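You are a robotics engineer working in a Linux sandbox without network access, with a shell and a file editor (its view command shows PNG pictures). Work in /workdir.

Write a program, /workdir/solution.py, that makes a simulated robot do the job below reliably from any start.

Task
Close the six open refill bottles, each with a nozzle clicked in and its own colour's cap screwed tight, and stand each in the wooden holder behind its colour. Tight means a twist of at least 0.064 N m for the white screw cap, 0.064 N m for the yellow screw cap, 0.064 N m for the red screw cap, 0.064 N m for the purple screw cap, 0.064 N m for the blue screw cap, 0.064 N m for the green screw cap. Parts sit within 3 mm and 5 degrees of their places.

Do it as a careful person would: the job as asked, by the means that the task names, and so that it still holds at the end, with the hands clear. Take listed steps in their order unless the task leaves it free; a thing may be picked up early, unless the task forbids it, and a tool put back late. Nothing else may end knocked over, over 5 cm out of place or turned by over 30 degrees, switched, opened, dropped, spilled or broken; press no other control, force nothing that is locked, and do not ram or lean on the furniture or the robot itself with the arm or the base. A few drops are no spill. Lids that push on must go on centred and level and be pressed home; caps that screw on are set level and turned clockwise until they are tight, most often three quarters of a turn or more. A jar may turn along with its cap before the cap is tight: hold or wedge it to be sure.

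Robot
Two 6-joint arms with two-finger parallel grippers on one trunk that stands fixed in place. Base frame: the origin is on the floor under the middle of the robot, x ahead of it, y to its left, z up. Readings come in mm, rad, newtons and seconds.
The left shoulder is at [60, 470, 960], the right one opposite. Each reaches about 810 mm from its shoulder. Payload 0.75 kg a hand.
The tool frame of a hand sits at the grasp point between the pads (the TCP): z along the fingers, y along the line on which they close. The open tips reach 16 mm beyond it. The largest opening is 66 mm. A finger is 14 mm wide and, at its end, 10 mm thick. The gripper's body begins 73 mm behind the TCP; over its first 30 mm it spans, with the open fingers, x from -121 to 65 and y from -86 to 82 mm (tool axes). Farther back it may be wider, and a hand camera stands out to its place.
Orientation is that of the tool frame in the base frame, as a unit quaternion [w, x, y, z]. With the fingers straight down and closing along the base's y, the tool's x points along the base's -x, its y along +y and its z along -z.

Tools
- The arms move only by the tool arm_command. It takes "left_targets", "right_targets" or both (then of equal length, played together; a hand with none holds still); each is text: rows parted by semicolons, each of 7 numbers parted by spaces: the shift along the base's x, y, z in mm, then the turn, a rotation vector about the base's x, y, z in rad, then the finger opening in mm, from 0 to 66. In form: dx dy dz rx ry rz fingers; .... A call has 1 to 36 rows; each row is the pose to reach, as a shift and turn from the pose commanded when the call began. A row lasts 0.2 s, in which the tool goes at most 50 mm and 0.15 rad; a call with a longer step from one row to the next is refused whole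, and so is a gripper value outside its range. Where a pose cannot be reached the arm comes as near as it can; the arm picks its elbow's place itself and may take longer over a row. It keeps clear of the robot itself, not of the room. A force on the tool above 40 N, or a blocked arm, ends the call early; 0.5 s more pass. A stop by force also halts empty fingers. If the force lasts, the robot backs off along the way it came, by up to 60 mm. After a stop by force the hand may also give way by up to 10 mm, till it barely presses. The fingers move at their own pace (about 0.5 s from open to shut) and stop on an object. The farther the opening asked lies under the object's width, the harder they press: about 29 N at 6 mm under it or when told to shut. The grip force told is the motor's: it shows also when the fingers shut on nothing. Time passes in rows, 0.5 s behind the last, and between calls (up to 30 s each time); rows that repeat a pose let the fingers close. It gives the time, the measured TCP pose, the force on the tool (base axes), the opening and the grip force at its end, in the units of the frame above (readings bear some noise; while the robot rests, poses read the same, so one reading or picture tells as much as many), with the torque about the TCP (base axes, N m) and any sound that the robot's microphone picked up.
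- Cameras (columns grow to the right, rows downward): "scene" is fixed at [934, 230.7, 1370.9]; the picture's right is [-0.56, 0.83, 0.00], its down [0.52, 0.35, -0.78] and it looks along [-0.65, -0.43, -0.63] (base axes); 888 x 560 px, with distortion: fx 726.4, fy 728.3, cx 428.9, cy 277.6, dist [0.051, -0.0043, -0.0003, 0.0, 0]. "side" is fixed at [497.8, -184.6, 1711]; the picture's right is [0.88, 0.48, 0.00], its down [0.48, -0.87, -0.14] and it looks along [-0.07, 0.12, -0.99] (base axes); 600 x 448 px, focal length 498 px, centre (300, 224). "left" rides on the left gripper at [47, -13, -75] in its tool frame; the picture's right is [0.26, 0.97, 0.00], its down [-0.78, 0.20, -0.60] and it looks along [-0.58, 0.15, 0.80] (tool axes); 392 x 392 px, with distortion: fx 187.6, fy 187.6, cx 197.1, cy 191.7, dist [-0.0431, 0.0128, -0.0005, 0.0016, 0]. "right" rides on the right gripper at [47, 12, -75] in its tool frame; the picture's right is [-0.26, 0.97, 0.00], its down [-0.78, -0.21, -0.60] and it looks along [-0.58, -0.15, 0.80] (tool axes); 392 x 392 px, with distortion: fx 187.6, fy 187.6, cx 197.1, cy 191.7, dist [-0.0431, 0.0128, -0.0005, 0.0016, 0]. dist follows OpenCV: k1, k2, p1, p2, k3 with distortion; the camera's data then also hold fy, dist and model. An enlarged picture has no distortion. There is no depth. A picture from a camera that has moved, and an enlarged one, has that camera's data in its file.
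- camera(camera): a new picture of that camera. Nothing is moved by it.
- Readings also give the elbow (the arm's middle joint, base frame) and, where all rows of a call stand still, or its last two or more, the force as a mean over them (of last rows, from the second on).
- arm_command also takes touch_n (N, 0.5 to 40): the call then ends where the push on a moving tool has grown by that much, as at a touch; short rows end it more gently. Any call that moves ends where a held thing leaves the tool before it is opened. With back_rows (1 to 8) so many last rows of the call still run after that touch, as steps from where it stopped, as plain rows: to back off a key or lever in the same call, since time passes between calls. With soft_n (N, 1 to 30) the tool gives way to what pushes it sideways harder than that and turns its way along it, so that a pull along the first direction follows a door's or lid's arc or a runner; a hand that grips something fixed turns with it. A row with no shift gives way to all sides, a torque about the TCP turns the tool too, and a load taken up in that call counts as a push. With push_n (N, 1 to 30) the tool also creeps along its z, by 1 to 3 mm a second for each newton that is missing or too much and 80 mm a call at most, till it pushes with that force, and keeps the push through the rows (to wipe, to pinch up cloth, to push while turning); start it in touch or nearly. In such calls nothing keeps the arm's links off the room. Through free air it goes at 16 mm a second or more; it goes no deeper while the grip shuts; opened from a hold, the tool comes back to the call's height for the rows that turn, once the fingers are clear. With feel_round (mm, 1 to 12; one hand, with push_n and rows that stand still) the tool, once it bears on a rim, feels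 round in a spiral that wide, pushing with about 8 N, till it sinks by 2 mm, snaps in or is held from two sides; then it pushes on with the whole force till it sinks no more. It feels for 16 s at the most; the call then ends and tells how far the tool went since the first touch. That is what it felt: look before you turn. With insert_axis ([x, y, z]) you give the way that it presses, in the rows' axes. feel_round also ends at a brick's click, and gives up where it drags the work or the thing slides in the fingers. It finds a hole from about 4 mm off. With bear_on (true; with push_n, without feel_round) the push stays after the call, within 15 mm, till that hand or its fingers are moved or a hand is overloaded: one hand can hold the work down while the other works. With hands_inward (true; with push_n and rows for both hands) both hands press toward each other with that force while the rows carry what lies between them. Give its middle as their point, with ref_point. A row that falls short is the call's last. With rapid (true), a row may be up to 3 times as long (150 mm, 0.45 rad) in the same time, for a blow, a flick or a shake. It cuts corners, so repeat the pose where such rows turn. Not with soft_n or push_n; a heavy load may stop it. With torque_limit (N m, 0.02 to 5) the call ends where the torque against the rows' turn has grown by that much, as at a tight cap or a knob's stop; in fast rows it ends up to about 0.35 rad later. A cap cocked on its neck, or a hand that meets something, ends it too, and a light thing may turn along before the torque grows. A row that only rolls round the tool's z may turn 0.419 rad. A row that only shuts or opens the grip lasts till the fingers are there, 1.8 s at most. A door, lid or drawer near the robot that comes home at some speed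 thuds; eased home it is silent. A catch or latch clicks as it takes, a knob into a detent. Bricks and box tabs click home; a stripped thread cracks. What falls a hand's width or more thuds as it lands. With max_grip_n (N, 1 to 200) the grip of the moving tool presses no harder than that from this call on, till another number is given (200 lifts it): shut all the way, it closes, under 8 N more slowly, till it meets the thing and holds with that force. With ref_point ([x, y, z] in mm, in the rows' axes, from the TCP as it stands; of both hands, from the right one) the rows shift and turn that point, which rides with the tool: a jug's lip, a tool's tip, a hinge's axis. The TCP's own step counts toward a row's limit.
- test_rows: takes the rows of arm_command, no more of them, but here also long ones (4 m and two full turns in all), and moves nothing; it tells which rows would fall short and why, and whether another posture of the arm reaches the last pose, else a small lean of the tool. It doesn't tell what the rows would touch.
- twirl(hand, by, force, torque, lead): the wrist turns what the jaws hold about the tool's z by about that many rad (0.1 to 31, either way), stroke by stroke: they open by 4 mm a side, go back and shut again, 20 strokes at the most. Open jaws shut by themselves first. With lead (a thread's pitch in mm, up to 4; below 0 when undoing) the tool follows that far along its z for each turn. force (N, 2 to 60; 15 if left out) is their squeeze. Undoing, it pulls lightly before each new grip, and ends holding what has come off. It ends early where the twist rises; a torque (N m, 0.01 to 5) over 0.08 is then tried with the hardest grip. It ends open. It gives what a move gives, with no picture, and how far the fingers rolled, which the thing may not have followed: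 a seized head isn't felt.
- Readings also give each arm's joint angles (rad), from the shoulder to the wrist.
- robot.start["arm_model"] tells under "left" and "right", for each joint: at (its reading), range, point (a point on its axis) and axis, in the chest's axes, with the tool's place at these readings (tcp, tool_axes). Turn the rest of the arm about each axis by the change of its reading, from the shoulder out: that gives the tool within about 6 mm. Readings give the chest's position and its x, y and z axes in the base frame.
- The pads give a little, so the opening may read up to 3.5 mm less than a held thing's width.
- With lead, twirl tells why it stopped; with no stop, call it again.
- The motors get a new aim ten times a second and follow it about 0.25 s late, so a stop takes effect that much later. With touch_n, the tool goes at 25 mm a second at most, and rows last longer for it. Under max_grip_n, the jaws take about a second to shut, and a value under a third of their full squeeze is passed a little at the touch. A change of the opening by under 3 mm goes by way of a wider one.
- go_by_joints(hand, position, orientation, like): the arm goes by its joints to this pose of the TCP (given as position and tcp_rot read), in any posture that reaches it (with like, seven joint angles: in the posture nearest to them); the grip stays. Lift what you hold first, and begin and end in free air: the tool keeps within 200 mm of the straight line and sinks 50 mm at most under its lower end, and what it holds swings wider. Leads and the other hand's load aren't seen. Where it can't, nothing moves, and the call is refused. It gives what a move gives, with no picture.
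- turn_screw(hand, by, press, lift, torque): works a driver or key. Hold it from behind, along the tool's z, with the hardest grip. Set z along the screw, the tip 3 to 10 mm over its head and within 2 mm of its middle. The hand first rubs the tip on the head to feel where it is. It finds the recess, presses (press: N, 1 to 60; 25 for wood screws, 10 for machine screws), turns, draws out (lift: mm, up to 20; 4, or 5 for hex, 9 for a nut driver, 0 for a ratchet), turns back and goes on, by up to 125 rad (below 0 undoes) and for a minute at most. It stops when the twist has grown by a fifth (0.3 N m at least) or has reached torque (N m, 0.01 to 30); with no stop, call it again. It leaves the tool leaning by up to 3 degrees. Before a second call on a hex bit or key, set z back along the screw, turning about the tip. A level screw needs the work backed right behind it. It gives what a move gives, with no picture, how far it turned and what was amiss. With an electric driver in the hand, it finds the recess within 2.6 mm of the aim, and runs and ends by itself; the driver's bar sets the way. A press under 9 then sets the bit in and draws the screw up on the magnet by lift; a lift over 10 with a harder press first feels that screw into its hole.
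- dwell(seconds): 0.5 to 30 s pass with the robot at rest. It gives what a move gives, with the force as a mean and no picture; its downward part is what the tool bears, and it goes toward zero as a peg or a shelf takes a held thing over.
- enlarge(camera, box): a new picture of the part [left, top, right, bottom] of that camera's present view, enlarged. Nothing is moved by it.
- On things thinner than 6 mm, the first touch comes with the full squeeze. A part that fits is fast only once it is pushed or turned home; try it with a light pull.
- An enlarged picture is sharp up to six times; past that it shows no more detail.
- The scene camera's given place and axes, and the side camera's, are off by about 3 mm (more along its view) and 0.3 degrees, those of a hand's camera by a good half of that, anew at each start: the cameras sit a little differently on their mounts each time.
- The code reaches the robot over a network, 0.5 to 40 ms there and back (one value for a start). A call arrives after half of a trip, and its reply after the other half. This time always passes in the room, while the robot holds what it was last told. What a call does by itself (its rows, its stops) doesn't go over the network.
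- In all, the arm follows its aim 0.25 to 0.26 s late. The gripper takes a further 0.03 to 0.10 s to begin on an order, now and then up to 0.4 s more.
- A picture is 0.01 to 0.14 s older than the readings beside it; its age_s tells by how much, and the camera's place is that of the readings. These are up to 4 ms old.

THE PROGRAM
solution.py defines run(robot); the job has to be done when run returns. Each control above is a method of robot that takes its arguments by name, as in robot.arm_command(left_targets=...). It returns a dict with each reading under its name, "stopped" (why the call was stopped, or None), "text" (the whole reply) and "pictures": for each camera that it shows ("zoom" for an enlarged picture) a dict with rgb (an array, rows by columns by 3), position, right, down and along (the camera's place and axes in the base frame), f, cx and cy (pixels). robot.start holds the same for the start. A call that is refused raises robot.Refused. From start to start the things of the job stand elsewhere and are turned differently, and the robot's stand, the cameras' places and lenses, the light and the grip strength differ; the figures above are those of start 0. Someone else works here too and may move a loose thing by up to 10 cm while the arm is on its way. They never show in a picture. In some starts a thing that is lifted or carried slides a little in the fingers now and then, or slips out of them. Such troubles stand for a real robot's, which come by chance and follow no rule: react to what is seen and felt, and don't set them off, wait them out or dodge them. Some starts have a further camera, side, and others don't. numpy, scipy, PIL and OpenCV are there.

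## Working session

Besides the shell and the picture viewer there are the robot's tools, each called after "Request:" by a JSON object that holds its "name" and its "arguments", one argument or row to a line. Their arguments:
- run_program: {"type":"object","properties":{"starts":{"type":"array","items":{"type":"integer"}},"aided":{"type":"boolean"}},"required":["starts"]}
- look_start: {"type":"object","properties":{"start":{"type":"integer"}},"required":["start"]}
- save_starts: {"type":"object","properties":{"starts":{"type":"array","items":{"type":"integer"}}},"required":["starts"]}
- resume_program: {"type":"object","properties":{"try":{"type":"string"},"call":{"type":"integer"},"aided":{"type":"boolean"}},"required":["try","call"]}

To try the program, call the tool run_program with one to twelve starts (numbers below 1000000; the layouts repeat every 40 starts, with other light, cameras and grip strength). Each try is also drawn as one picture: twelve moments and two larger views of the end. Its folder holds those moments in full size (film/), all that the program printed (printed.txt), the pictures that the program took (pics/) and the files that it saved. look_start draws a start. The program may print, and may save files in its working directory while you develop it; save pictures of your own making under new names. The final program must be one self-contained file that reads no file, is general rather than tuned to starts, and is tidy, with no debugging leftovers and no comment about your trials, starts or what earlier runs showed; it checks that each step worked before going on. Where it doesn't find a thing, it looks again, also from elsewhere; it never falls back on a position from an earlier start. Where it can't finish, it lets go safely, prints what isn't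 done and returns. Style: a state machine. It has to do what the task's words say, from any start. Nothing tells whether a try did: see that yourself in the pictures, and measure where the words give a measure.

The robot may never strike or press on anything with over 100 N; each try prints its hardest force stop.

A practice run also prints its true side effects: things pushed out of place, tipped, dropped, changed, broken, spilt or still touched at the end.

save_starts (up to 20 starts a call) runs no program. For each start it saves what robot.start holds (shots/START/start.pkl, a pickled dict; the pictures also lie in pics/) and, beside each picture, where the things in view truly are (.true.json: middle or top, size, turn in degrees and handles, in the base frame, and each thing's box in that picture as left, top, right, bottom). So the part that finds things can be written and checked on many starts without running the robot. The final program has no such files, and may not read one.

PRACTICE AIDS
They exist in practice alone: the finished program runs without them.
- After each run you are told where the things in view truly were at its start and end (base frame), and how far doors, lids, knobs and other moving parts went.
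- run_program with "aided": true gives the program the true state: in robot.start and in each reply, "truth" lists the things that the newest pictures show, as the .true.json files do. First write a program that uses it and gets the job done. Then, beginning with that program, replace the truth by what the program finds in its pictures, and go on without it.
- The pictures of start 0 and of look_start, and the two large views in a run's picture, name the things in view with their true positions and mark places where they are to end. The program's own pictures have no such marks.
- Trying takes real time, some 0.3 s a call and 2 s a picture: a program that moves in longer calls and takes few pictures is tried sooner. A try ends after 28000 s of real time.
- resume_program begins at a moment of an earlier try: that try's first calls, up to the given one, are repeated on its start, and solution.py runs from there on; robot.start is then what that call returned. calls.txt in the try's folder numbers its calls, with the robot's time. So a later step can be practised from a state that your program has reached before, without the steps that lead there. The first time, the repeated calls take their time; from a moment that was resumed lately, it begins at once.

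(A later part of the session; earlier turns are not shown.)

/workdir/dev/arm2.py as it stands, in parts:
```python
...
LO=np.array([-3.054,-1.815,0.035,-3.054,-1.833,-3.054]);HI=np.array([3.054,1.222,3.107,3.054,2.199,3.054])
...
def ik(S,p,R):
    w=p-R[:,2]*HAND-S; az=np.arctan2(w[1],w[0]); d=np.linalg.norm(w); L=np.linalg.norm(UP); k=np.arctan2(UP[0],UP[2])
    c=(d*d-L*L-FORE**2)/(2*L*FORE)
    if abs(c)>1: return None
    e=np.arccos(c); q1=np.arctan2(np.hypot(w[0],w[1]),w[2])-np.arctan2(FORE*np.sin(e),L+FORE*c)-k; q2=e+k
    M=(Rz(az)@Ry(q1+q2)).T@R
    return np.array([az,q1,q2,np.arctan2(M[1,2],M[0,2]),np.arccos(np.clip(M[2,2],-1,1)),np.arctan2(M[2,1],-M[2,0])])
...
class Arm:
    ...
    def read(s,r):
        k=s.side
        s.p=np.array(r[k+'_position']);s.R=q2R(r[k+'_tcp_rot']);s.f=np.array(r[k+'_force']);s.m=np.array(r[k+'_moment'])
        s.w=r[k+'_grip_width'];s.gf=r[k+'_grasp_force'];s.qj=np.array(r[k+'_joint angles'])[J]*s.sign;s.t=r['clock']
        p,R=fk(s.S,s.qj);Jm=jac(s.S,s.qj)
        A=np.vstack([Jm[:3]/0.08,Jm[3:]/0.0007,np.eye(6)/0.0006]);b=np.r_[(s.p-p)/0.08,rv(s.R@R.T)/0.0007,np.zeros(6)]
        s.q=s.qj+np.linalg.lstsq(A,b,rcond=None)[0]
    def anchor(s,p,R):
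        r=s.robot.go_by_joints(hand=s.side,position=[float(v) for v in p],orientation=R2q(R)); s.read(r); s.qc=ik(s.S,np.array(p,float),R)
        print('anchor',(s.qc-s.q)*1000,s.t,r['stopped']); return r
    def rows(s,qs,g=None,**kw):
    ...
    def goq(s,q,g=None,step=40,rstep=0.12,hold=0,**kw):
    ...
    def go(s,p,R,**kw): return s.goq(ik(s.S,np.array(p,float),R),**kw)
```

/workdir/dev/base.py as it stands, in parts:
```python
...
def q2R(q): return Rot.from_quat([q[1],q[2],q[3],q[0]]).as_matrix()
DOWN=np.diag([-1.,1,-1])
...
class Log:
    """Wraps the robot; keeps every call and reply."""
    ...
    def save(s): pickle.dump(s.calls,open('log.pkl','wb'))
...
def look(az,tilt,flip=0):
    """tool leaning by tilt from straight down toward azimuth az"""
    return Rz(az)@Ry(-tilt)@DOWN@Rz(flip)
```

View /workdir/view/a.jpg

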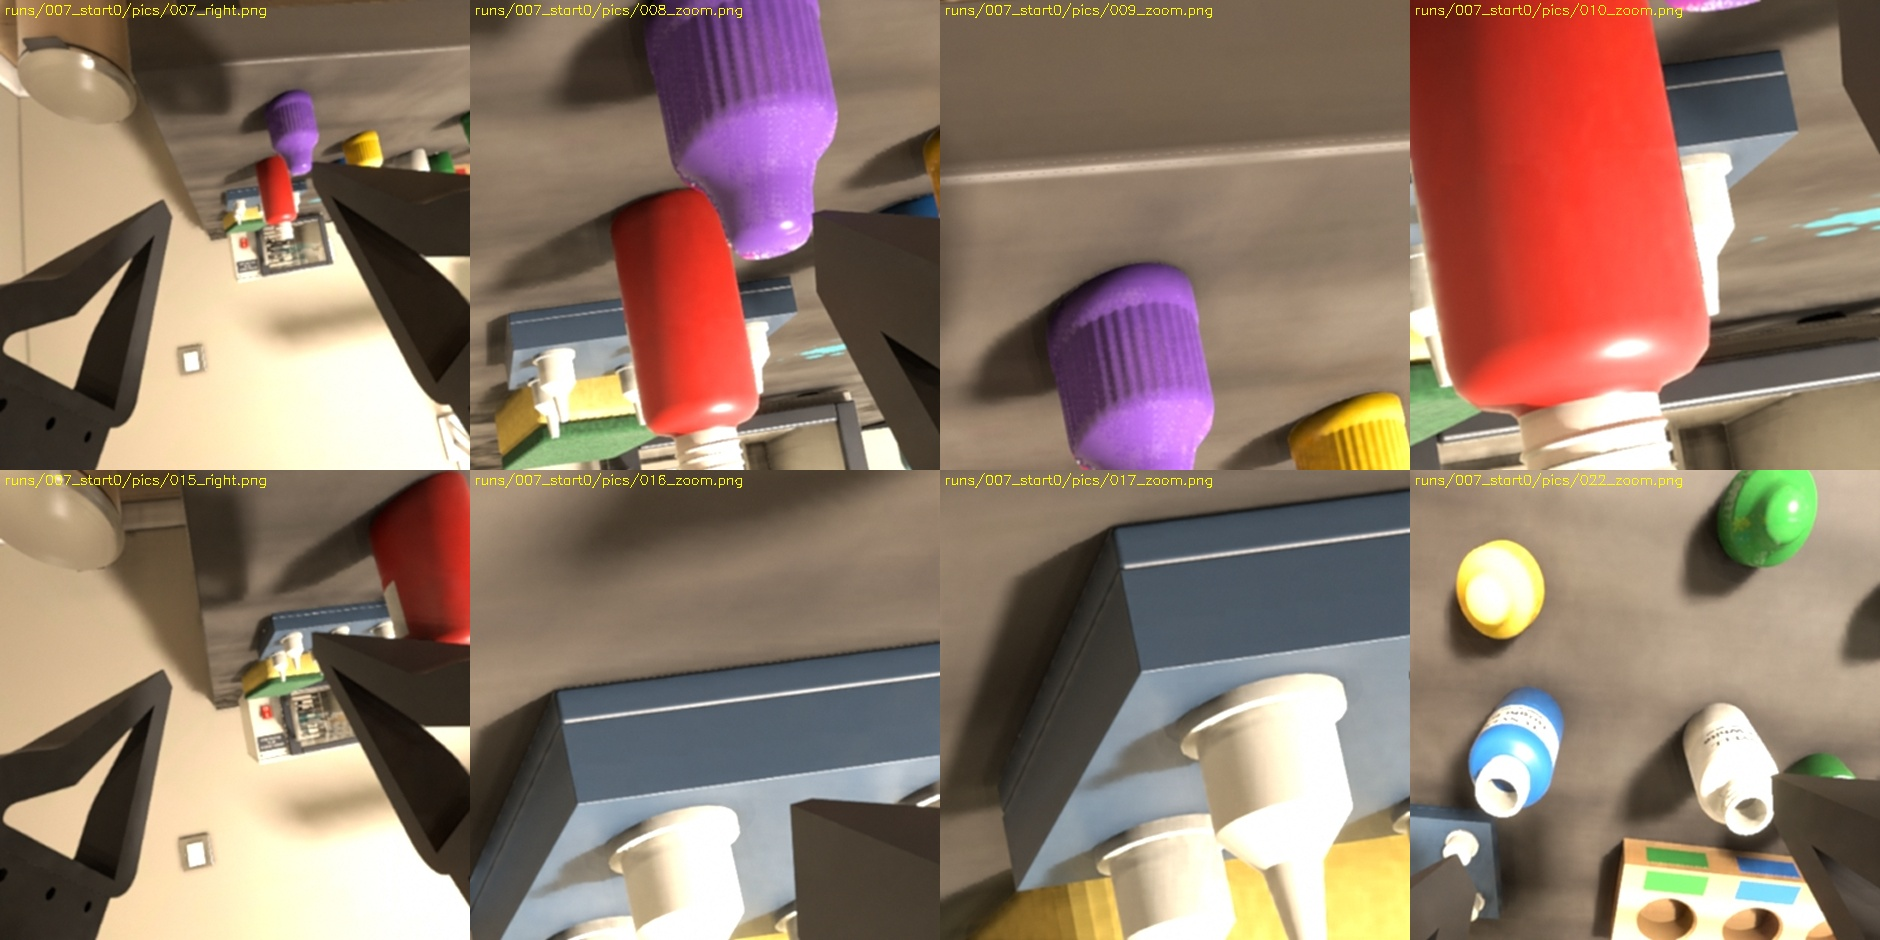

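```bash
cd /workdir; cat > dev/vis.py <<'E'
import numpy as np, cv2, json
from scipy.spatial.transform import Rotation as Rot
def unit(v): return v/np.linalg.norm(v,axis=-1,keepdims=True)
def rot(w): return Rot.from_rotvec(w).as_matrix()
def frame(a):
    x=unit(np.cross([0.3,0.9,0.1] if abs(a[2])>0.7 else [0,0,1.],a)); return np.c_[x,np.cross(a,x),a]
class View:
    def __init__(s,pic):
        s.C=np.array(pic['position'],float)
        s.R=Rot.from_matrix(np.c_[pic['right'],pic['down'],pic['along']]).as_matrix()
        s.f=np.array([pic['f'],pic.get('fy',pic['f'])]); s.c=np.array([pic['cx'],pic['cy']],float)-0.5
        s.k=np.array(pic.get('dist',[0]*5),float); s.rgb=np.ascontiguousarray(pic['rgb']); s.H,s.W=s.rgb.shape[:2]
        s.img=cv2.GaussianBlur(s.rgb.astype(np.float32),(0,0),0.7)
    def px(s,P):
        X=(P-s.C)@s.R; z=np.maximum(X[...,2],1.0); u=X[...,0]/z; v=X[...,1]/z
        if s.k.any():
            k1,k2,p1,p2,k3=s.k; r2=np.minimum(u*u+v*v,3); g=1+r2*(k1+r2*(k2+r2*k3))
            u,v=u*g+2*p1*u*v+p2*(r2+2*u*u),v*g+p1*(r2+2*v*v)+2*p2*u*v
        return np.stack([u,v],-1)*s.f+s.c
    def sample(s,uv,img=None):
        uv=uv.astype(np.float32)
        return cv2.remap(s.img if img is None else img,uv[...,0],uv[...,1],cv2.INTER_LINEAR,borderMode=cv2.BORDER_REPLICATE)
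    def inside(s,uv,m=2): return (uv[...,0]>m)&(uv[...,1]>m)&(uv[...,0]<s.W-1-m)&(uv[...,1]<s.H-1-m)
def load(f):
    d=json.load(open(f[:-4]+'.json')); d['rgb']=cv2.imread(f)[...,::-1]; return View(d)
def hidden(prof,X,C,eps=0.25):
    """X, C in the solid's frame: which sight lines pass through the solid?"""
    zs=np.maximum.accumulate(prof[:,1])+np.arange(len(prof))*1e-6; zm=(zs[0]+zs[-1])/2
    D=unit(C-X); reach=np.hypot(prof[:,0].max(),zs[-1]-zm); t0=((np.array([0,0,zm])-X)*D).sum(1)
    lo=np.maximum(t0-reach,0.8); hi=np.maximum(t0+reach,0.8)
    t=lo[:,None]+(hi-lo)[:,None]*np.linspace(0,1,40)
    Y=X[:,None]+D[:,None]*t[...,None]
    return ((np.hypot(Y[...,0],Y[...,1])<np.interp(Y[...,2],zs,prof[:,0],0,0)-eps)&(Y[...,2]>zs[0]+eps)&(Y[...,2]<zs[-1]-eps)).any(1)
def outline(prof,C,step=1.2,rings=()):
    """points, tangents, outward normals (solid's frame) and profile index of the outline seen from C."""
    rho=np.hypot(C[0],C[1]); phi=np.arctan2(C[1],C[0]); h=C[2]
    d=np.diff(prof,axis=0); L=np.linalg.norm(d,axis=1); n=np.c_[d[:,1],-d[:,0]]/L[:,None]
    X=[];T=[];N=[];I=[]
    def add(r,z,th,t,nn,idx):
        c,s=np.cos(th),np.sin(th); o=np.ones_like(th)
        X.append(np.c_[r*c,r*s,z*o]); I.append(idx*o)
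        T.append(np.c_[-s,c,0*o] if t is None else np.c_[t[0]*c,t[0]*s,t[1]*o]); N.append(np.c_[nn[0]*c,nn[0]*s,nn[1]*o])
    for i in range(len(d)):
        if n[i,0]>1e-3:
            cs=(prof[i,0]-n[i,1]*(h-prof[i,1])/n[i,0])/rho
            if abs(cs)<1:
                m=max(1,int(round(L[i]/step))); u=(np.arange(m)+0.5)/m
                for sg in (-1,1): add(prof[i,0]+u*d[i,0],prof[i,1]+u*d[i,1],np.full(m,phi+sg*np.arccos(cs)),d[i]/L[i],n[i],i+u)
        if i and d[i-1,0]*d[i,1]-d[i-1,1]*d[i,0]>0:
            r,z=prof[i]; m=max(8,int(2*np.pi*r/step)); th=(np.arange(m)+0.5)*2*np.pi/m
            a,b=[k[0]*(rho*np.cos(th)-r)+k[1]*(h-z)>0 for k in (n[i-1],n[i])]
            if (a!=b).any(): add(r,z,phi+th[a!=b],None,unit(n[i-1]+n[i]),i)
    for r,z,side in rings:
        m=int(2*np.pi*r/step); th=(np.arange(m)+0.5)*2*np.pi/m
        if h>z: add(r,z,phi+th,None,(side,0),-1)
    X,T,N,I=map(np.concatenate,(X,T,N,I)); ok=~hidden(prof,X,C)
    return X[ok],T[ok],N[ok],I[ok]
def contour(v,prof,p,a,step=1.2,rings=()):
    F=frame(a); X,T,N,I=outline(prof,(v.C-p)@F,step,rings); X=X@F.T+p; T=T@F.T; N=N@F.T
    uv=v.px(X); t=unit(v.px(X+0.1*T)-uv); n=np.c_[t[:,1],-t[:,0]]
    n*=np.sign(((v.px(X+0.1*N)-uv)*n).sum(1))[:,None]
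    ok=v.inside(uv); return X[ok],uv[ok],n[ok],I[ok]
def edges(v,uv,n,reach):
    t=np.arange(-reach-1,reach+1.01,0.5); S=v.sample(uv[:,None]+n[:,None]*t[None,:,None])
    G=np.linalg.norm(S[:,4:]-S[:,:-4],axis=2); t=t[2:-2]
    sc=np.sqrt(G)*np.exp(-0.5*(t/reach)**2); pk=np.zeros_like(G,bool); pk[:,1:-1]=(G[:,1:-1]>=G[:,2:])&(G[:,1:-1]>G[:,:-2])
    k=np.clip(np.argmax(sc*pk,1),1,len(t)-2); i=np.arange(len(uv)); a,b,c=G[i,k-1],G[i,k],G[i,k+1]
    return t[k]+0.25*(a-c)/np.minimum(a-2*b+c,-1e-6),b*pk[i,k]
def pxjac(v,X,n):
    uv=v.px(X); return np.stack([((v.px(X+0.05*e)-uv)*n).sum(1)/0.05 for e in np.eye(3)],1)
def coarse(v,uv,n,R):
    g=cv2.GaussianBlur(v.img,(0,0),1.2); gx=cv2.Sobel(g,-1,1,0)/8; gy=cv2.Sobel(g,-1,0,1)/8
    gx=np.pad(gx,((R,R),(R,R),(0,0)));gy=np.pad(gy,((R,R),(R,R),(0,0))); S=0
    for (x,y),(a,b) in zip(np.round(uv).astype(int),n):
        S=S+np.minimum(np.linalg.norm(gx[y:y+2*R+1,x:x+2*R+1]*a+gy[y:y+2*R+1,x:x+2*R+1]*b,axis=2),12)
    y,x=np.unravel_index(np.argmax(S),S.shape); return np.array([x-R,y-R]),S.max()/len(uv)
def draw(v,pts,s=2):
    im=cv2.resize(v.rgb[...,::-1],None,fx=s,fy=s,interpolation=cv2.INTER_CUBIC)
    for uv in pts:
        for u in uv: cv2.circle(im,tuple(np.round(((u+0.5)*s-0.5)*8).astype(int)),8,(255,0,255),-1,cv2.LINE_AA,3)
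    return im
BOTTLE=np.array([[0,0],[12,0],[13.5,0.7],[14,2],[14,52],[13,55],[7.3,58],[7.3,61],[7.9,61.5],[7.9,67],[7.3,67.5],[7.3,70],[0,70]],float)
CAP=np.array([[0,0],[12,0],[12.5,1],[12.5,5],[12,5.5],[11.3,22],[10,24.5],[5.5,30],[5,36],[3.5,39],[0,40]],float)
NOZZLE=np.array([[0,8],[7.5,8],[7.5,9.6],[6,9.7],[5.8,18],[2.3,22],[1.2,31],[0,31]],float)
E
cat > dev/prof.py <<'E'
from vis import *
np.set_printoptions(precision=2,suppress=True,linewidth=160)
from scipy.optimize import least_squares
Z=np.array([0,0,1.])
d='../runs/003_start0/pics/';e='../runs/007_start0/pics/'
O={'B':BOTTLE.copy(),'C':CAP.copy(),'N':NOZZLE.copy()}
obs=[(d+'002_zoom.png','B',[502,71,750]),(d+'002_zoom.png','C',[497,5,750]),(d+'004_zoom.png','B',[476,-318,750]),(d+'004_zoom.png','C',[401,-325,750]),(d+'004_zoom.png','C',[451,-249,750])]+[(d+'001_zoom.png','N',[x,y,755]) for x in (553,587) for y in (-274,-308,-342)]
V={f:load(f) for f,_,_ in obs}; P=[]
for f,k,p in obs:
    v=V[f];p=np.array(p,float);X,uv,n,I=contour(v,O[k],p,Z);s,sc=coarse(v,uv,n,40)
    dep=(p-v.C)@v.R[:,2]; p=p+v.R[:,:2]@(s/v.f*dep); 
    for it in range(8):
        X,uv,n,I=contour(v,O[k],p,Z);r,g=edges(v,uv,n,6 if it<4 else 3);Jm=pxjac(v,X,n);w=(g>12)/(1+r*r/2)
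        p=p+np.linalg.solve(Jm.T@(Jm*w[:,None])+np.outer(v.R[:,2],v.R[:,2])*1e3,Jm.T@(w*r))
    print(k,s,sc,p,np.median(abs(r)));P.append(p)
ims=[draw(V[f],[contour(V[f],O[k],p,Z)[1] for (g,k,_),p in zip(obs,P) if g==f],2) for f in V]
cv2.imwrite('../view/a.jpg',np.vstack([np.hstack([ims[0][120:1060,180:1260],ims[1][100:1040,340:1340]]),np.pad(ims[2][140:860,320:1260],((0,0),(0,1140),(0,0)))]))
E
cd dev; python3 prof.py
```

```text
B [21 10] 11.15693675061851 [500.79  74.59 748.78] 0.5830566547811031
C [16  3] 7.20925001045014 [495.62   7.65 749.6 ] 0.9592725215479732
B [16 14] 10.172959907820529 [ 475.67 -313.98  747.56] 0.4844094547443092
C [18  3] 8.220369288867936 [ 398.98 -320.95  749.3 ] 1.0642734486609697
C [17  1] 8.680553566646891 [ 449.02 -245.79  749.85] 1.2114788740873337
N [17  5] 11.064708059310899 [ 551.74 -270.5   753.89] 0.9747947379946709
N [17  6] 11.191643624892675 [ 551.5  -304.74  754.29] 1.0204723132774234
N [18  6] 11.363797337510446 [ 551.71 -338.34  753.81] 0.7851466313004494
N [18  6] 11.23333246174221 [ 585.81 -270.56  753.86] 0.9000875502824783
N [18  8] 11.379326449321484 [ 585.8  -304.46  753.8 ] 0.9402199424803257
N [17  6] 11.324930865649131 [ 585.74 -338.37  753.81] 0.9040438272058964
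```

View /workdir/view/a.jpg

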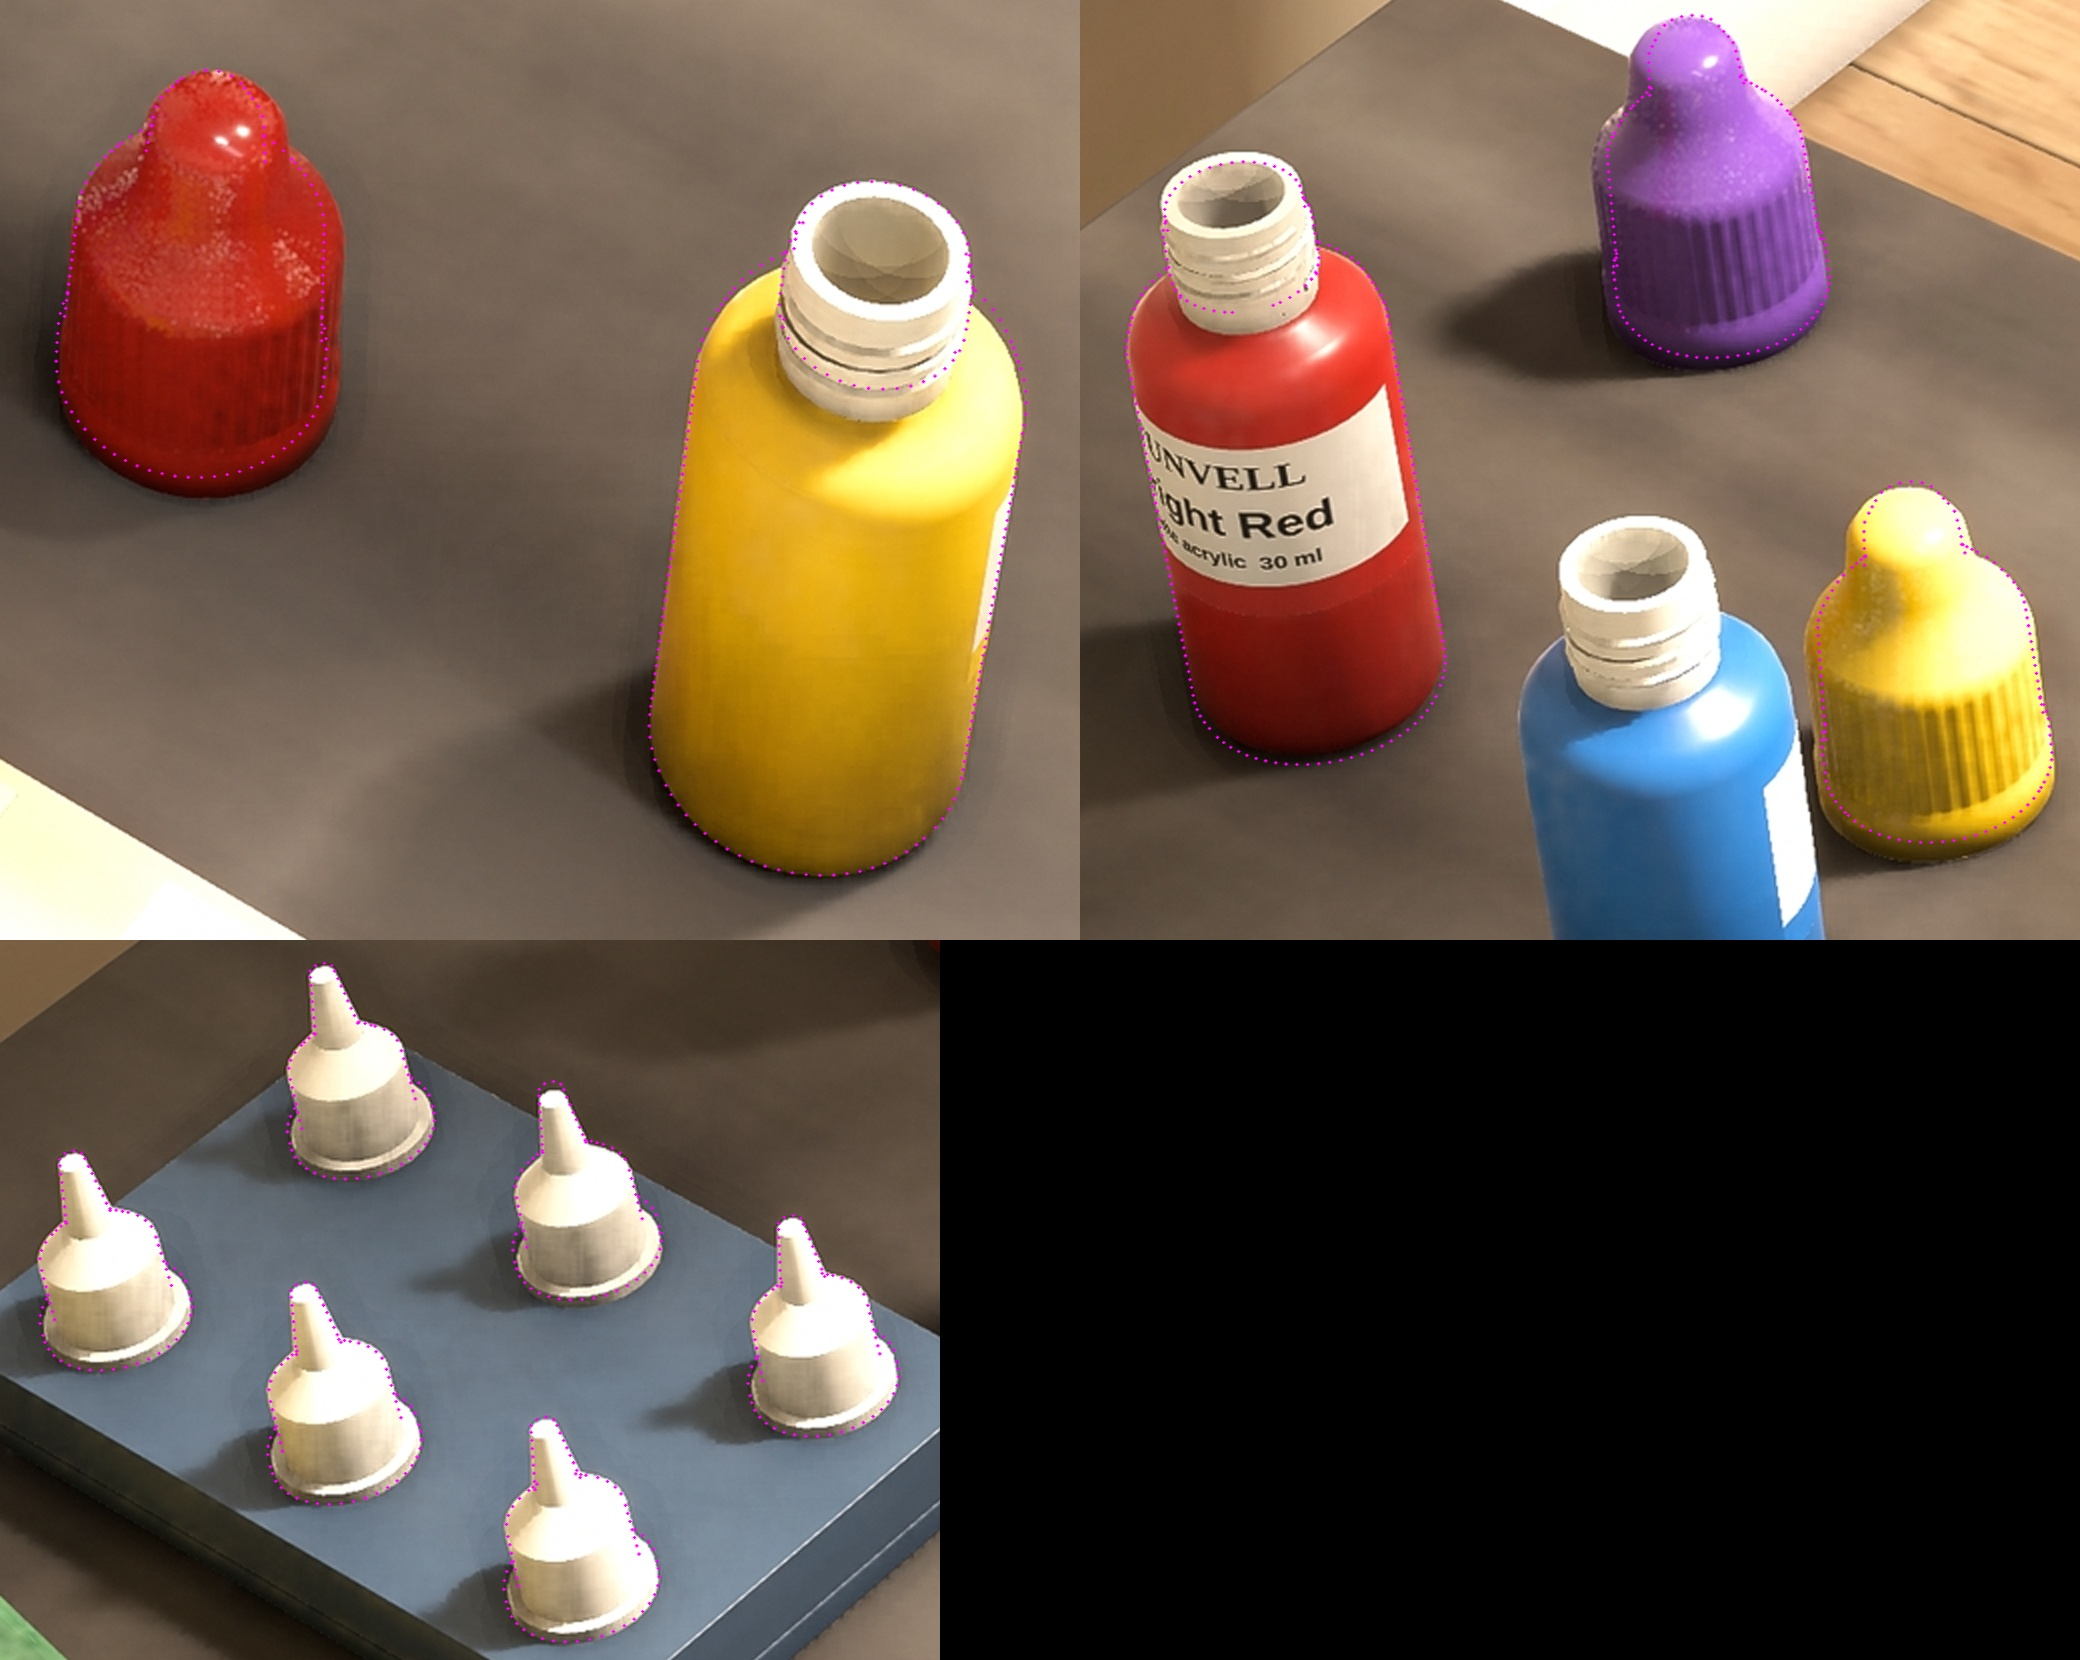

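```bash
cd /workdir; cat > solution.py <<'E'
import sys; sys.path.insert(0,'/workdir/dev')
from arm2 import *
def run(robot):
    robot=Log(robot)
    try: main(robot)
    finally: robot.save()
def main(robot):
    R=Arm(robot,'right',0);L=Arm(robot,'left',0)
    T=np.array([t['centre'] for t in robot.start['truth'] if 'holder' not in t['name']])
    L.anchor([250,350,1050],DOWN)
    R.anchor([250,-350,1050],DOWN)
    rng=np.random.default_rng(1)
    for A in (R,L):
        home=A.qc.copy()
        A.go(A.S+[450,0,100],look(0,1.0))
        for g in (66,40,14,0):
            A.rows([A.qc],g=g); robot.camera(camera=A.side)
            if g<20: robot.enlarge(camera=A.side,box=[150,110,250,210])
        A.g=66; n=0
        while n<26:
            t=T[rng.integers(len(T))]; az=np.arctan2(t[1]-A.S[1],t[0]-A.S[0])+rng.uniform(-.3,.3)
            M=look(az,rng.choice([0,0,0.3,0.6,0.9]),rng.choice([0,0,rng.uniform(-2.6,2.6)])); d=rng.uniform(100,170)
            view=M@np.array([-0.3,0,0.95]); P=t+view*(-d/view[2]*-1)
            q=ik(A.S,P,M)
            if q is None or np.any(q<LO+0.2) or np.any(q>HI-0.2) or q[4]<0.35 or q[2]<0.45: continue
            if (P+M@[-121,0,-100])[2]<860 or (P+M@[0,86,-73])[2]<860 or (P+M@[0,-86,-73])[2]<860: continue
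            A.goq(q); robot.camera(camera=A.side); n+=1
        A.goq(home)
E
```

```text
(no output)
```

Request:
{"name": "run_program", "arguments": {
  "starts": [0,2,27],
  "aided": true
}}

```text
start 0: the program ran to its end; ended at 168 s after 131 calls; force stops 0; side effects: none; picture: runs/008_start0/film.png
truly, at the start (base frame, mm): wooden bottle holder middle [582.0, -60.0, 762.0], turned -92.0 degrees; white refill bottle middle [497.0, -163.0, 785.0], turned -93.0 degrees; yellow refill bottle middle [502.0, 71.0, 785.0], turned -84.0 degrees; red refill bottle middle [476.0, -318.0, 785.0], turned 101.0 degrees; purple refill bottle middle [496.0, -60.0, 785.0], turned -61.0 degrees; blue refill bottle middle [498.0, -242.0, 785.0], turned -79.0 degrees; green refill bottle middle [513.0, -115.0, 785.0], turned -66.0 degrees; dropper nozzle middle [553.0, -274.0, 770.0], turned -90.0 degrees; white screw cap middle [409.0, -42.0, 770.0], turned -102.0 degrees; dropper nozzle middle [553.0, -308.0, 770.0], turned -90.0 degrees; yellow screw cap middle [451.0, -249.0, 770.0], turned -81.0 degrees; dropper nozzle middle [553.0, -342.0, 770.0], turned -90.0 degrees; red screw cap middle [497.0, 5.0, 770.0], turned -166.0 degrees; dropper nozzle middle [587.0, -274.0, 770.0], turned -90.0 degrees; purple screw cap middle [401.0, -325.0, 770.0], turned -96.0 degrees; dropper nozzle middle [587.0, -308.0, 770.0], turned -90.0 degrees
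truly, at the end (base frame, mm): wooden bottle holder middle [582.0, -60.0, 762.0], turned -92.0 degrees; white refill bottle middle [497.0, -163.0, 785.0], turned -93.0 degrees; yellow refill bottle middle [502.0, 71.0, 785.0], turned -84.0 degrees; red refill bottle middle [476.0, -318.0, 785.0], turned 101.0 degrees; purple refill bottle middle [496.0, -60.0, 785.0], turned -61.0 degrees; blue refill bottle middle [498.0, -242.0, 785.0], turned -79.0 degrees; green refill bottle middle [513.0, -115.0, 785.0], turned -66.0 degrees; dropper nozzle middle [553.0, -274.0, 770.0], turned -90.0 degrees; white screw cap middle [409.0, -42.0, 770.0], turned -102.0 degrees; dropper nozzle middle [553.0, -308.0, 770.0], turned -90.0 degrees; yellow screw cap middle [451.0, -249.0, 770.0], turned -81.0 degrees; dropper nozzle middle [553.0, -342.0, 770.0], turned -90.0 degrees; red screw cap middle [497.0, 5.0, 770.0], turned -166.0 degrees; dropper nozzle middle [587.0, -274.0, 770.0], turned -90.0 degrees; purple screw cap middle [401.0, -325.0, 770.0], turned -96.0 degrees; dropper nozzle middle [587.0, -308.0, 770.0], turned -90.0 degrees
anchor [  2.29 -13.56   2.94   0.52  -6.    -1.49] 1.8 None
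anchor [ -3.29 -16.69   3.45   1.64  -6.36  -2.38] 3.3 None

start 2: the program ran to its end; ended at 188 s after 132 calls; force stops 0; side effects: none; picture: runs/008_start2/film.png
truly, at the start (base frame, mm): wooden bottle holder middle [435.0, -97.0, 762.0], turned -92.0 degrees; white refill bottle middle [340.0, -162.0, 785.0], turned -101.0 degrees; yellow refill bottle middle [346.0, 0.0, 785.0], turned -85.0 degrees; red refill bottle middle [331.0, -308.0, 785.0], turned 19.0 degrees; purple refill bottle middle [371.0, -49.0, 785.0], turned -70.0 degrees; blue refill bottle middle [323.0, -237.0, 785.0], turned -82.0 degrees; green refill bottle middle [322.0, -112.0, 785.0], turned -102.0 degrees; dropper nozzle middle [403.0, -274.0, 770.0], turned -90.0 degrees; white screw cap middle [329.0, 69.0, 770.0], turned -123.0 degrees; dropper nozzle middle [403.0, -308.0, 770.0], turned -90.0 degrees; yellow screw cap middle [274.0, -241.0, 770.0], turned -93.0 degrees; dropper nozzle middle [403.0, -342.0, 770.0], turned -90.0 degrees; red screw cap middle [275.0, 39.0, 770.0], turned -98.0 degrees; dropper nozzle middle [437.0, -274.0, 770.0], turned -90.0 degrees; purple screw cap middle [356.0, -357.0, 770.0], turned -96.0 degrees; dropper nozzle middle [437.0, -308.0, 770.0], turned -90.0 degrees
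truly, at the end (base frame, mm): wooden bottle holder middle [435.0, -97.0, 762.0], turned -92.0 degrees; white refill bottle middle [340.0, -162.0, 785.0], turned -101.0 degrees; yellow refill bottle middle [346.0, 0.0, 785.0], turned -85.0 degrees; red refill bottle middle [331.0, -308.0, 785.0], turned 19.0 degrees; purple refill bottle middle [371.0, -49.0, 785.0], turned -70.0 degrees; blue refill bottle middle [323.0, -237.0, 785.0], turned -82.0 degrees; green refill bottle middle [356.0, -115.0, 764.0], turned -93.0 degrees; dropper nozzle middle [403.0, -274.0, 770.0], turned -90.0 degrees; white screw cap middle [329.0, 69.0, 770.0], turned -123.0 degrees; dropper nozzle middle [403.0, -308.0, 770.0], turned -90.0 degrees; yellow screw cap middle [274.0, -241.0, 770.0], turned -93.0 degrees; dropper nozzle middle [403.0, -342.0, 770.0], turned -90.0 degrees; red screw cap middle [275.0, 39.0, 770.0], turned -98.0 degrees; dropper nozzle middle [437.0, -274.0, 770.0], turned -90.0 degrees; purple screw cap middle [356.0, -357.0, 770.0], turned -96.0 degrees; dropper nozzle middle [437.0, -308.0, 770.0], turned -90.0 degrees
anchor [  3.36 -13.22   1.83   0.07  -3.12   2.39] 1.7 None
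anchor [ -3.2  -13.63   1.51   0.24   2.57  -2.33] 3.0 None

start 27: the program ran to its end; ended at 194 s after 132 calls; force stops 0; side effects: none; picture: runs/008_start27/film.png
truly, at the start (base frame, mm): wooden bottle holder middle [426.0, 58.0, 762.0], turned -90.0 degrees; white refill bottle middle [351.0, -41.0, 785.0], turned -170.0 degrees; yellow refill bottle middle [359.0, 156.0, 785.0], turned -61.0 degrees; red refill bottle middle [357.0, -209.0, 785.0], turned -12.0 degrees; purple refill bottle middle [355.0, 89.0, 785.0], turned -83.0 degrees; blue refill bottle middle [350.0, -116.0, 785.0], turned -119.0 degrees; green refill bottle middle [355.0, 22.0, 785.0], turned -90.0 degrees; dropper nozzle middle [408.0, -151.0, 770.0], turned -88.0 degrees; white screw cap middle [278.0, 106.0, 770.0], turned 168.0 degrees; dropper nozzle middle [409.0, -185.0, 770.0], turned -88.0 degrees; yellow screw cap middle [273.0, -108.0, 770.0], turned -78.0 degrees; dropper nozzle middle [410.0, -219.0, 770.0], turned -88.0 degrees; red screw cap middle [370.0, 275.0, 770.0], turned -55.0 degrees; dropper nozzle middle [442.0, -150.0, 770.0], turned -88.0 degrees; purple screw cap middle [258.0, -178.0, 770.0], turned -72.0 degrees; dropper nozzle middle [443.0, -184.0, 770.0], turned -88.0 degrees
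truly, at the end (base frame, mm): wooden bottle holder middle [426.0, 58.0, 762.0], turned -90.0 degrees; white refill bottle middle [351.0, -41.0, 785.0], turned -170.0 degrees; yellow refill bottle middle [359.0, 156.0, 785.0], turned -61.0 degrees; red refill bottle middle [357.0, -209.0, 785.0], turned -12.0 degrees; purple refill bottle middle [355.0, 89.0, 785.0], turned -83.0 degrees; blue refill bottle middle [350.0, -116.0, 785.0], turned -119.0 degrees; green refill bottle middle [355.0, 22.0, 785.0], turned -90.0 degrees; dropper nozzle middle [408.0, -151.0, 770.0], turned -88.0 degrees; white screw cap middle [278.0, 106.0, 770.0], turned 168.0 degrees; dropper nozzle middle [409.0, -185.0, 770.0], turned -88.0 degrees; yellow screw cap middle [273.0, -108.0, 770.0], turned -78.0 degrees; dropper nozzle middle [410.0, -219.0, 770.0], turned -88.0 degrees; red screw cap middle [370.0, 275.0, 770.0], turned -55.0 degrees; dropper nozzle middle [442.0, -150.0, 770.0], turned -88.0 degrees; purple screw cap middle [258.0, -178.0, 770.0], turned -72.0 degrees; dropper nozzle middle [443.0, -184.0, 770.0], turned -88.0 degrees
anchor [ -3.39 -10.    -1.26   2.11  -0.15  -5.95] 1.3 None
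anchor [ -0.51 -12.92   0.57   0.28  -3.73   1.39] 3.2 None
```

```bash
cd /workdir; python3 - <<'E'
import cv2,numpy as np,glob
f=sorted(glob.glob('runs/008_start0/pics/*.png'))[4:10]; print(f)
ims=[]
for x in (f[0],f[2],f[3],f[5]):
    im=cv2.imread(x); im=(255*(im/255.)**0.6).astype(np.uint8); im=cv2.resize(im,None,fx=2,fy=2,interpolation=cv2.INTER_CUBIC)
    for k in range(0,392,50):
        cv2.putText(im,str(k),(2*k,12),0,0.4,(0,0,255));cv2.putText(im,str(k),(0,2*k+4),0,0.4,(0,0,255))
        for j in range(0,392,50): cv2.drawMarker(im,(2*k,2*j),(0,0,255),0,5)
    ims.append(im)
cv2.imwrite('view/a.jpg',np.vstack([np.hstack(ims[:2]),np.hstack(ims[2:])]))
E
```

```text
['runs/008_start0/pics/006_right.png', 'runs/008_start0/pics/008_right.png', 'runs/008_start0/pics/010_right.png', 'runs/008_start0/pics/011_zoom.png', 'runs/008_start0/pics/013_right.png', 'runs/008_start0/pics/014_zoom.png']
```

View /workdir/view/a.jpg

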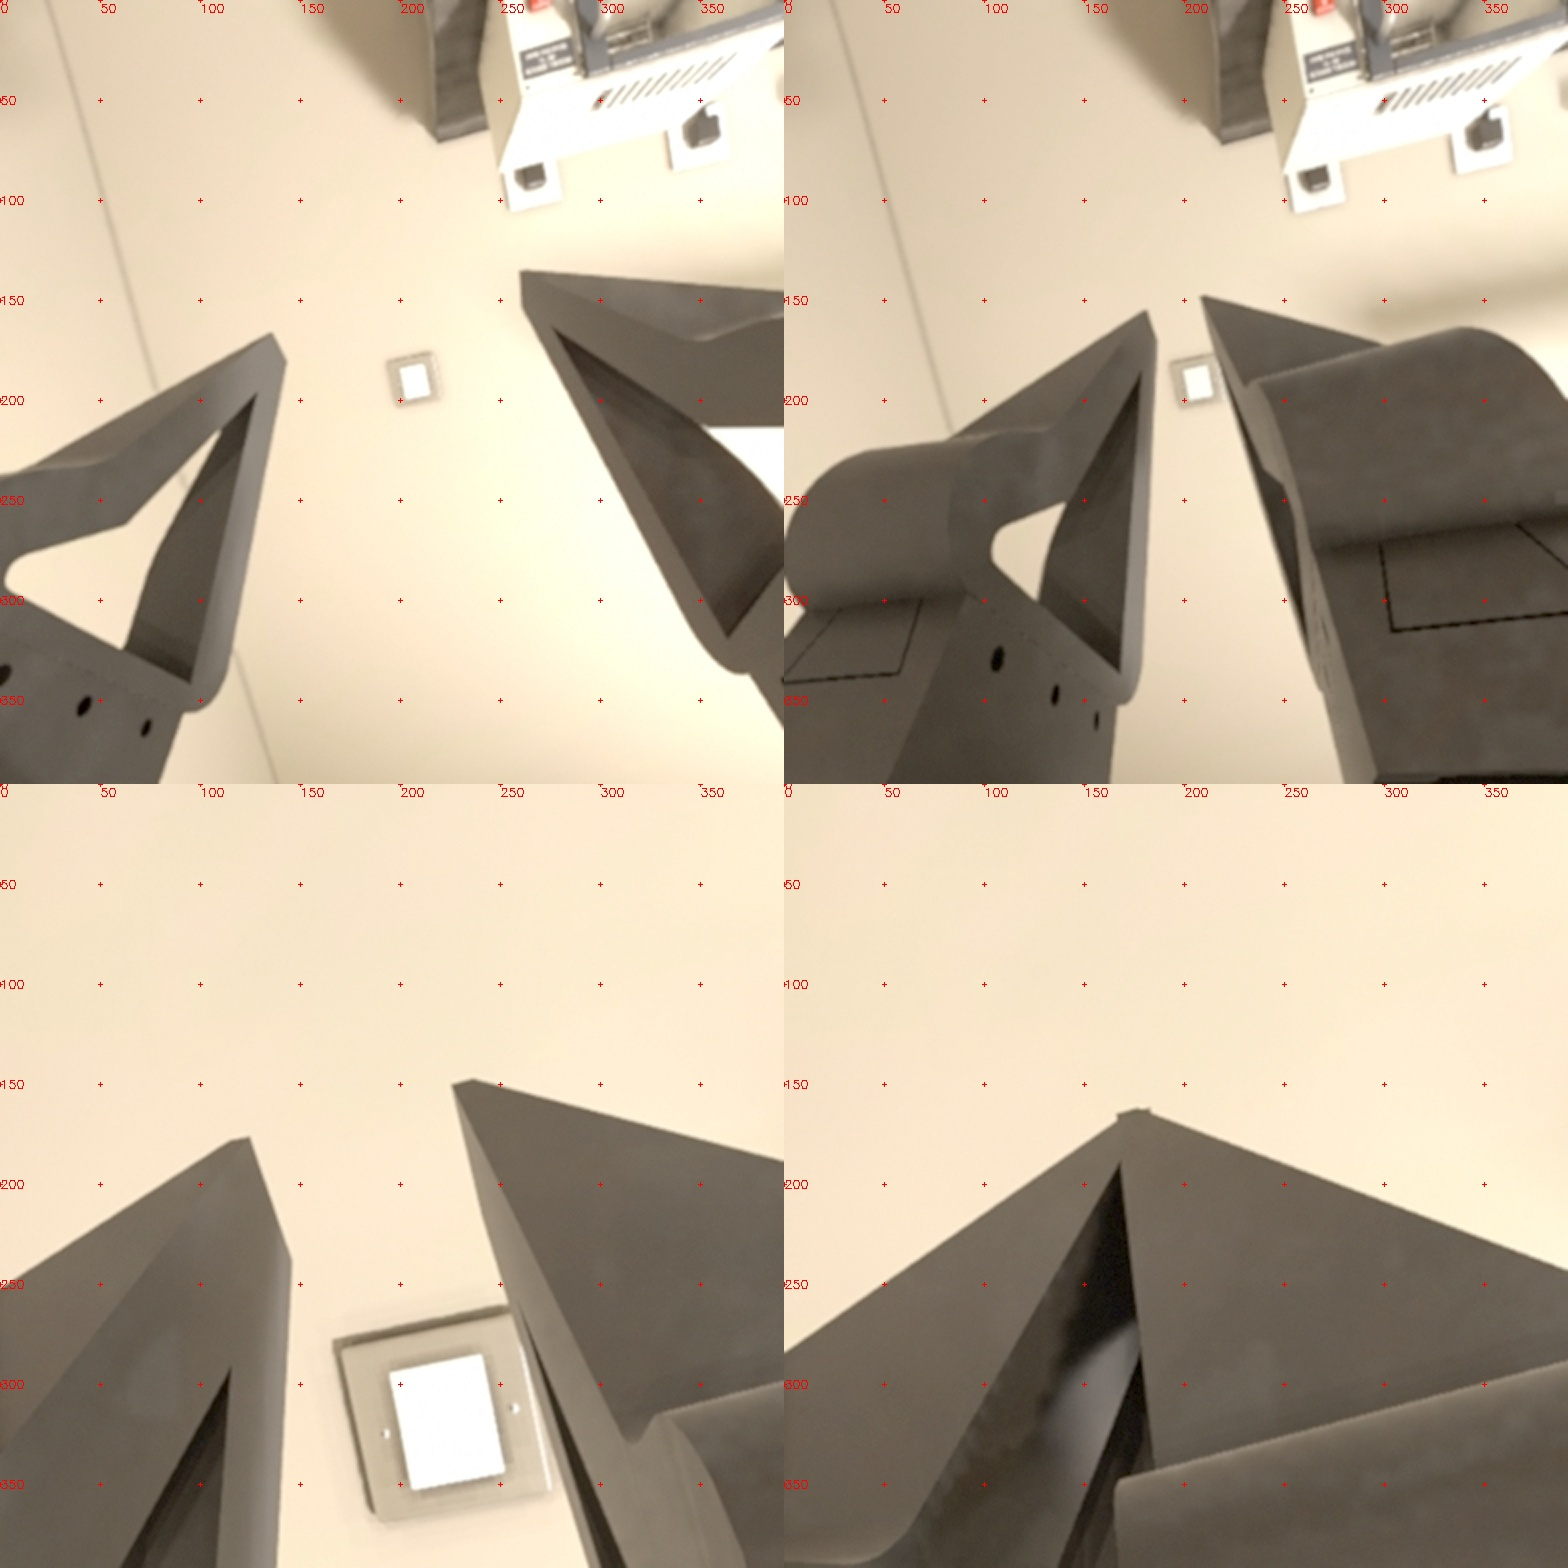

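```bash
cd /workdir/dev; cat > fing.py <<'E'
from vis import *
import pickle
from base import q2R
from scipy.optimize import least_squares
np.set_printoptions(precision=2,suppress=True,linewidth=160)
def shots(run):
    C=pickle.load(open(f'../runs/{run}/log.pkl','rb')); out=[];last={}
    for n,kw,r in C:
        if 'clock' in r: last=r
        if n in('camera','enlarge'):
            s=kw['camera']; out.append((s,list(r['pictures'].values())[0],last))
    return out
def toolview(s,pic,r):
    v=View(pic);R=q2R(r[s+'_tcp_rot']);p=np.array(r[s+'_position']); v.C=(v.C-p)@R; v.R=R.T@v.R; v.w=r[s+'_grip_width']; return v
if __name__=='__main__':
    for run in ('008_start0','008_start2','008_start27'):
        S=shots(run)
        for side in ('right','left'):
            V=[toolview(*x) for x in S if x[0]==side]
            print(run,side,np.mean([v.C for v in V],0),np.std([v.C for v in V],0),np.mean([v.R for v in V],0).T.round(4).tolist(),[v.w for v in V[:6]],V[0].f,V[0].c)
    S=shots('008_start0');V=[toolview(*x) for x in S[:6]]
    def tri(obs):
        f=lambda X:np.concatenate([V[k].px(X*[1,s,1]+[0,s*V[k].w/2,0])-np.array(u)+0.5 for k,s,u in obs])
        r=least_squares(f,[0,0,0.]);return r.x,abs(r.fun).max()
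    print('tip front',tri([(0,-1,(136,166.5)),(0,1,(260,135.5)),(2,-1,(181.5,155)),(2,1,(208,147.5))]))
    print('tip back',tri([(0,-1,(143,180)),(0,1,(261,152)),(2,-1,(186,170))]))
    print('window apex',tri([(0,-1,(128,196)),(0,1,(276,163)),(2,-1,(178,185))]))
    print('window back root',tri([(0,-1,(96,341)),(0,1,(364,318)),(2,-1,(168,336))]))
    print('root back bulge',tri([(0,-1,(111,344)),(0,1,(355,326)),(2,-1,(177,341))]))
    print('front knee',tri([(0,-1,(57,230)),(0,1,(346,170)),(2,-1,(132,213)),(2,1,(232,191))]))
    print('hole',tri([(0,-1,(73,363)),(2,-1,(156,360))]),tri([(0,-1,(42,352)),(2,-1,(135,347))]),tri([(0,-1,(1,337)),(2,-1,(106,329))]))
E
python3 fing.py
```

```text
008_start0 right [ 47.27  11.73 -75.51] [0.45 0.57 0.22] [[-0.2565, 0.9665, -0.0013], [-0.7755, -0.2066, -0.5966], [-0.5769, -0.1521, 0.8026]] [66.0, 39.7, 14.0, 14.0, 0.1, 0.1] [187.6 187.6] [196.6 191.2]
008_start0 left [ 47.14 -12.7  -75.87] [0.25 0.22 0.19] [[0.2553, 0.9669, -0.0005], [-0.7767, 0.2048, -0.5956], [-0.5758, 0.1525, 0.8033]] [66.2, 40.0, 13.8, 13.8, 0.2, 0.2] [187.6 187.6] [196.6 191.2]
008_start2 right [ 46.64  12.91 -75.26] [0.46 0.65 0.26] [[-0.256, 0.9667, 0.0004], [-0.7765, -0.2054, -0.5958], [-0.5758, -0.1528, 0.8032]] [66.2, 39.8, 14.0, 14.0, 0.0, 0.0] [187.6 187.6] [196.6 191.2]
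008_start2 left [ 46.69 -12.46 -75.48] [0.26 0.29 0.21] [[0.2569, 0.9664, 0.0009], [-0.7754, 0.2067, -0.5967], [-0.5768, 0.1525, 0.8025]] [66.1, 39.9, 13.9, 13.9, 0.0, 0.0] [187.6 187.6] [196.6 191.2]
008_start27 right [ 46.93  11.79 -74.97] [0.8  0.56 0.46] [[-0.2568, 0.9665, -0.0013], [-0.7755, -0.2069, -0.5965], [-0.5768, -0.1522, 0.8026]] [66.0, 40.0, 13.8, 13.8, 0.1, 0.1] [187.6 187.6] [196.6 191.2]
008_start27 left [ 46.87 -12.93 -75.68] [0.38 0.36 0.25] [[0.2556, 0.9668, -0.0], [-0.7769, 0.2054, -0.5952], [-0.5755, 0.1521, 0.8036]] [66.1, 39.9, 14.1, 14.1, 0.0, 0.0] [187.6 187.6] [196.6 191.2]
tip front (array([ 8.17, -0.04, 13.4 ]), np.float64(0.7241590612345021))
tip back (array([-1.34,  0.3 , 14.25]), np.float64(0.8080476849267768))
window apex (array([ 2.08,  1.91, -4.47]), np.float64(1.2930283880601792))
window back root (array([-17.07,   7.03, -56.88]), np.float64(2.1852799481955003))
root back bulge (array([-26.69,   7.67, -55.69]), np.float64(1.8251974889015514))
front knee (array([ 18.39,   5.89, -39.18]), np.float64(3.355635958371124))
hole (array([-12.2 ,   8.48, -63.24]), np.float64(0.59522488342526)) (array([ -0.31,   8.58, -63.22]), np.float64(0.4762234226207056)) (array([ 11.24,   8.85, -63.1 ]), np.float64(0.6649605775248233))
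```

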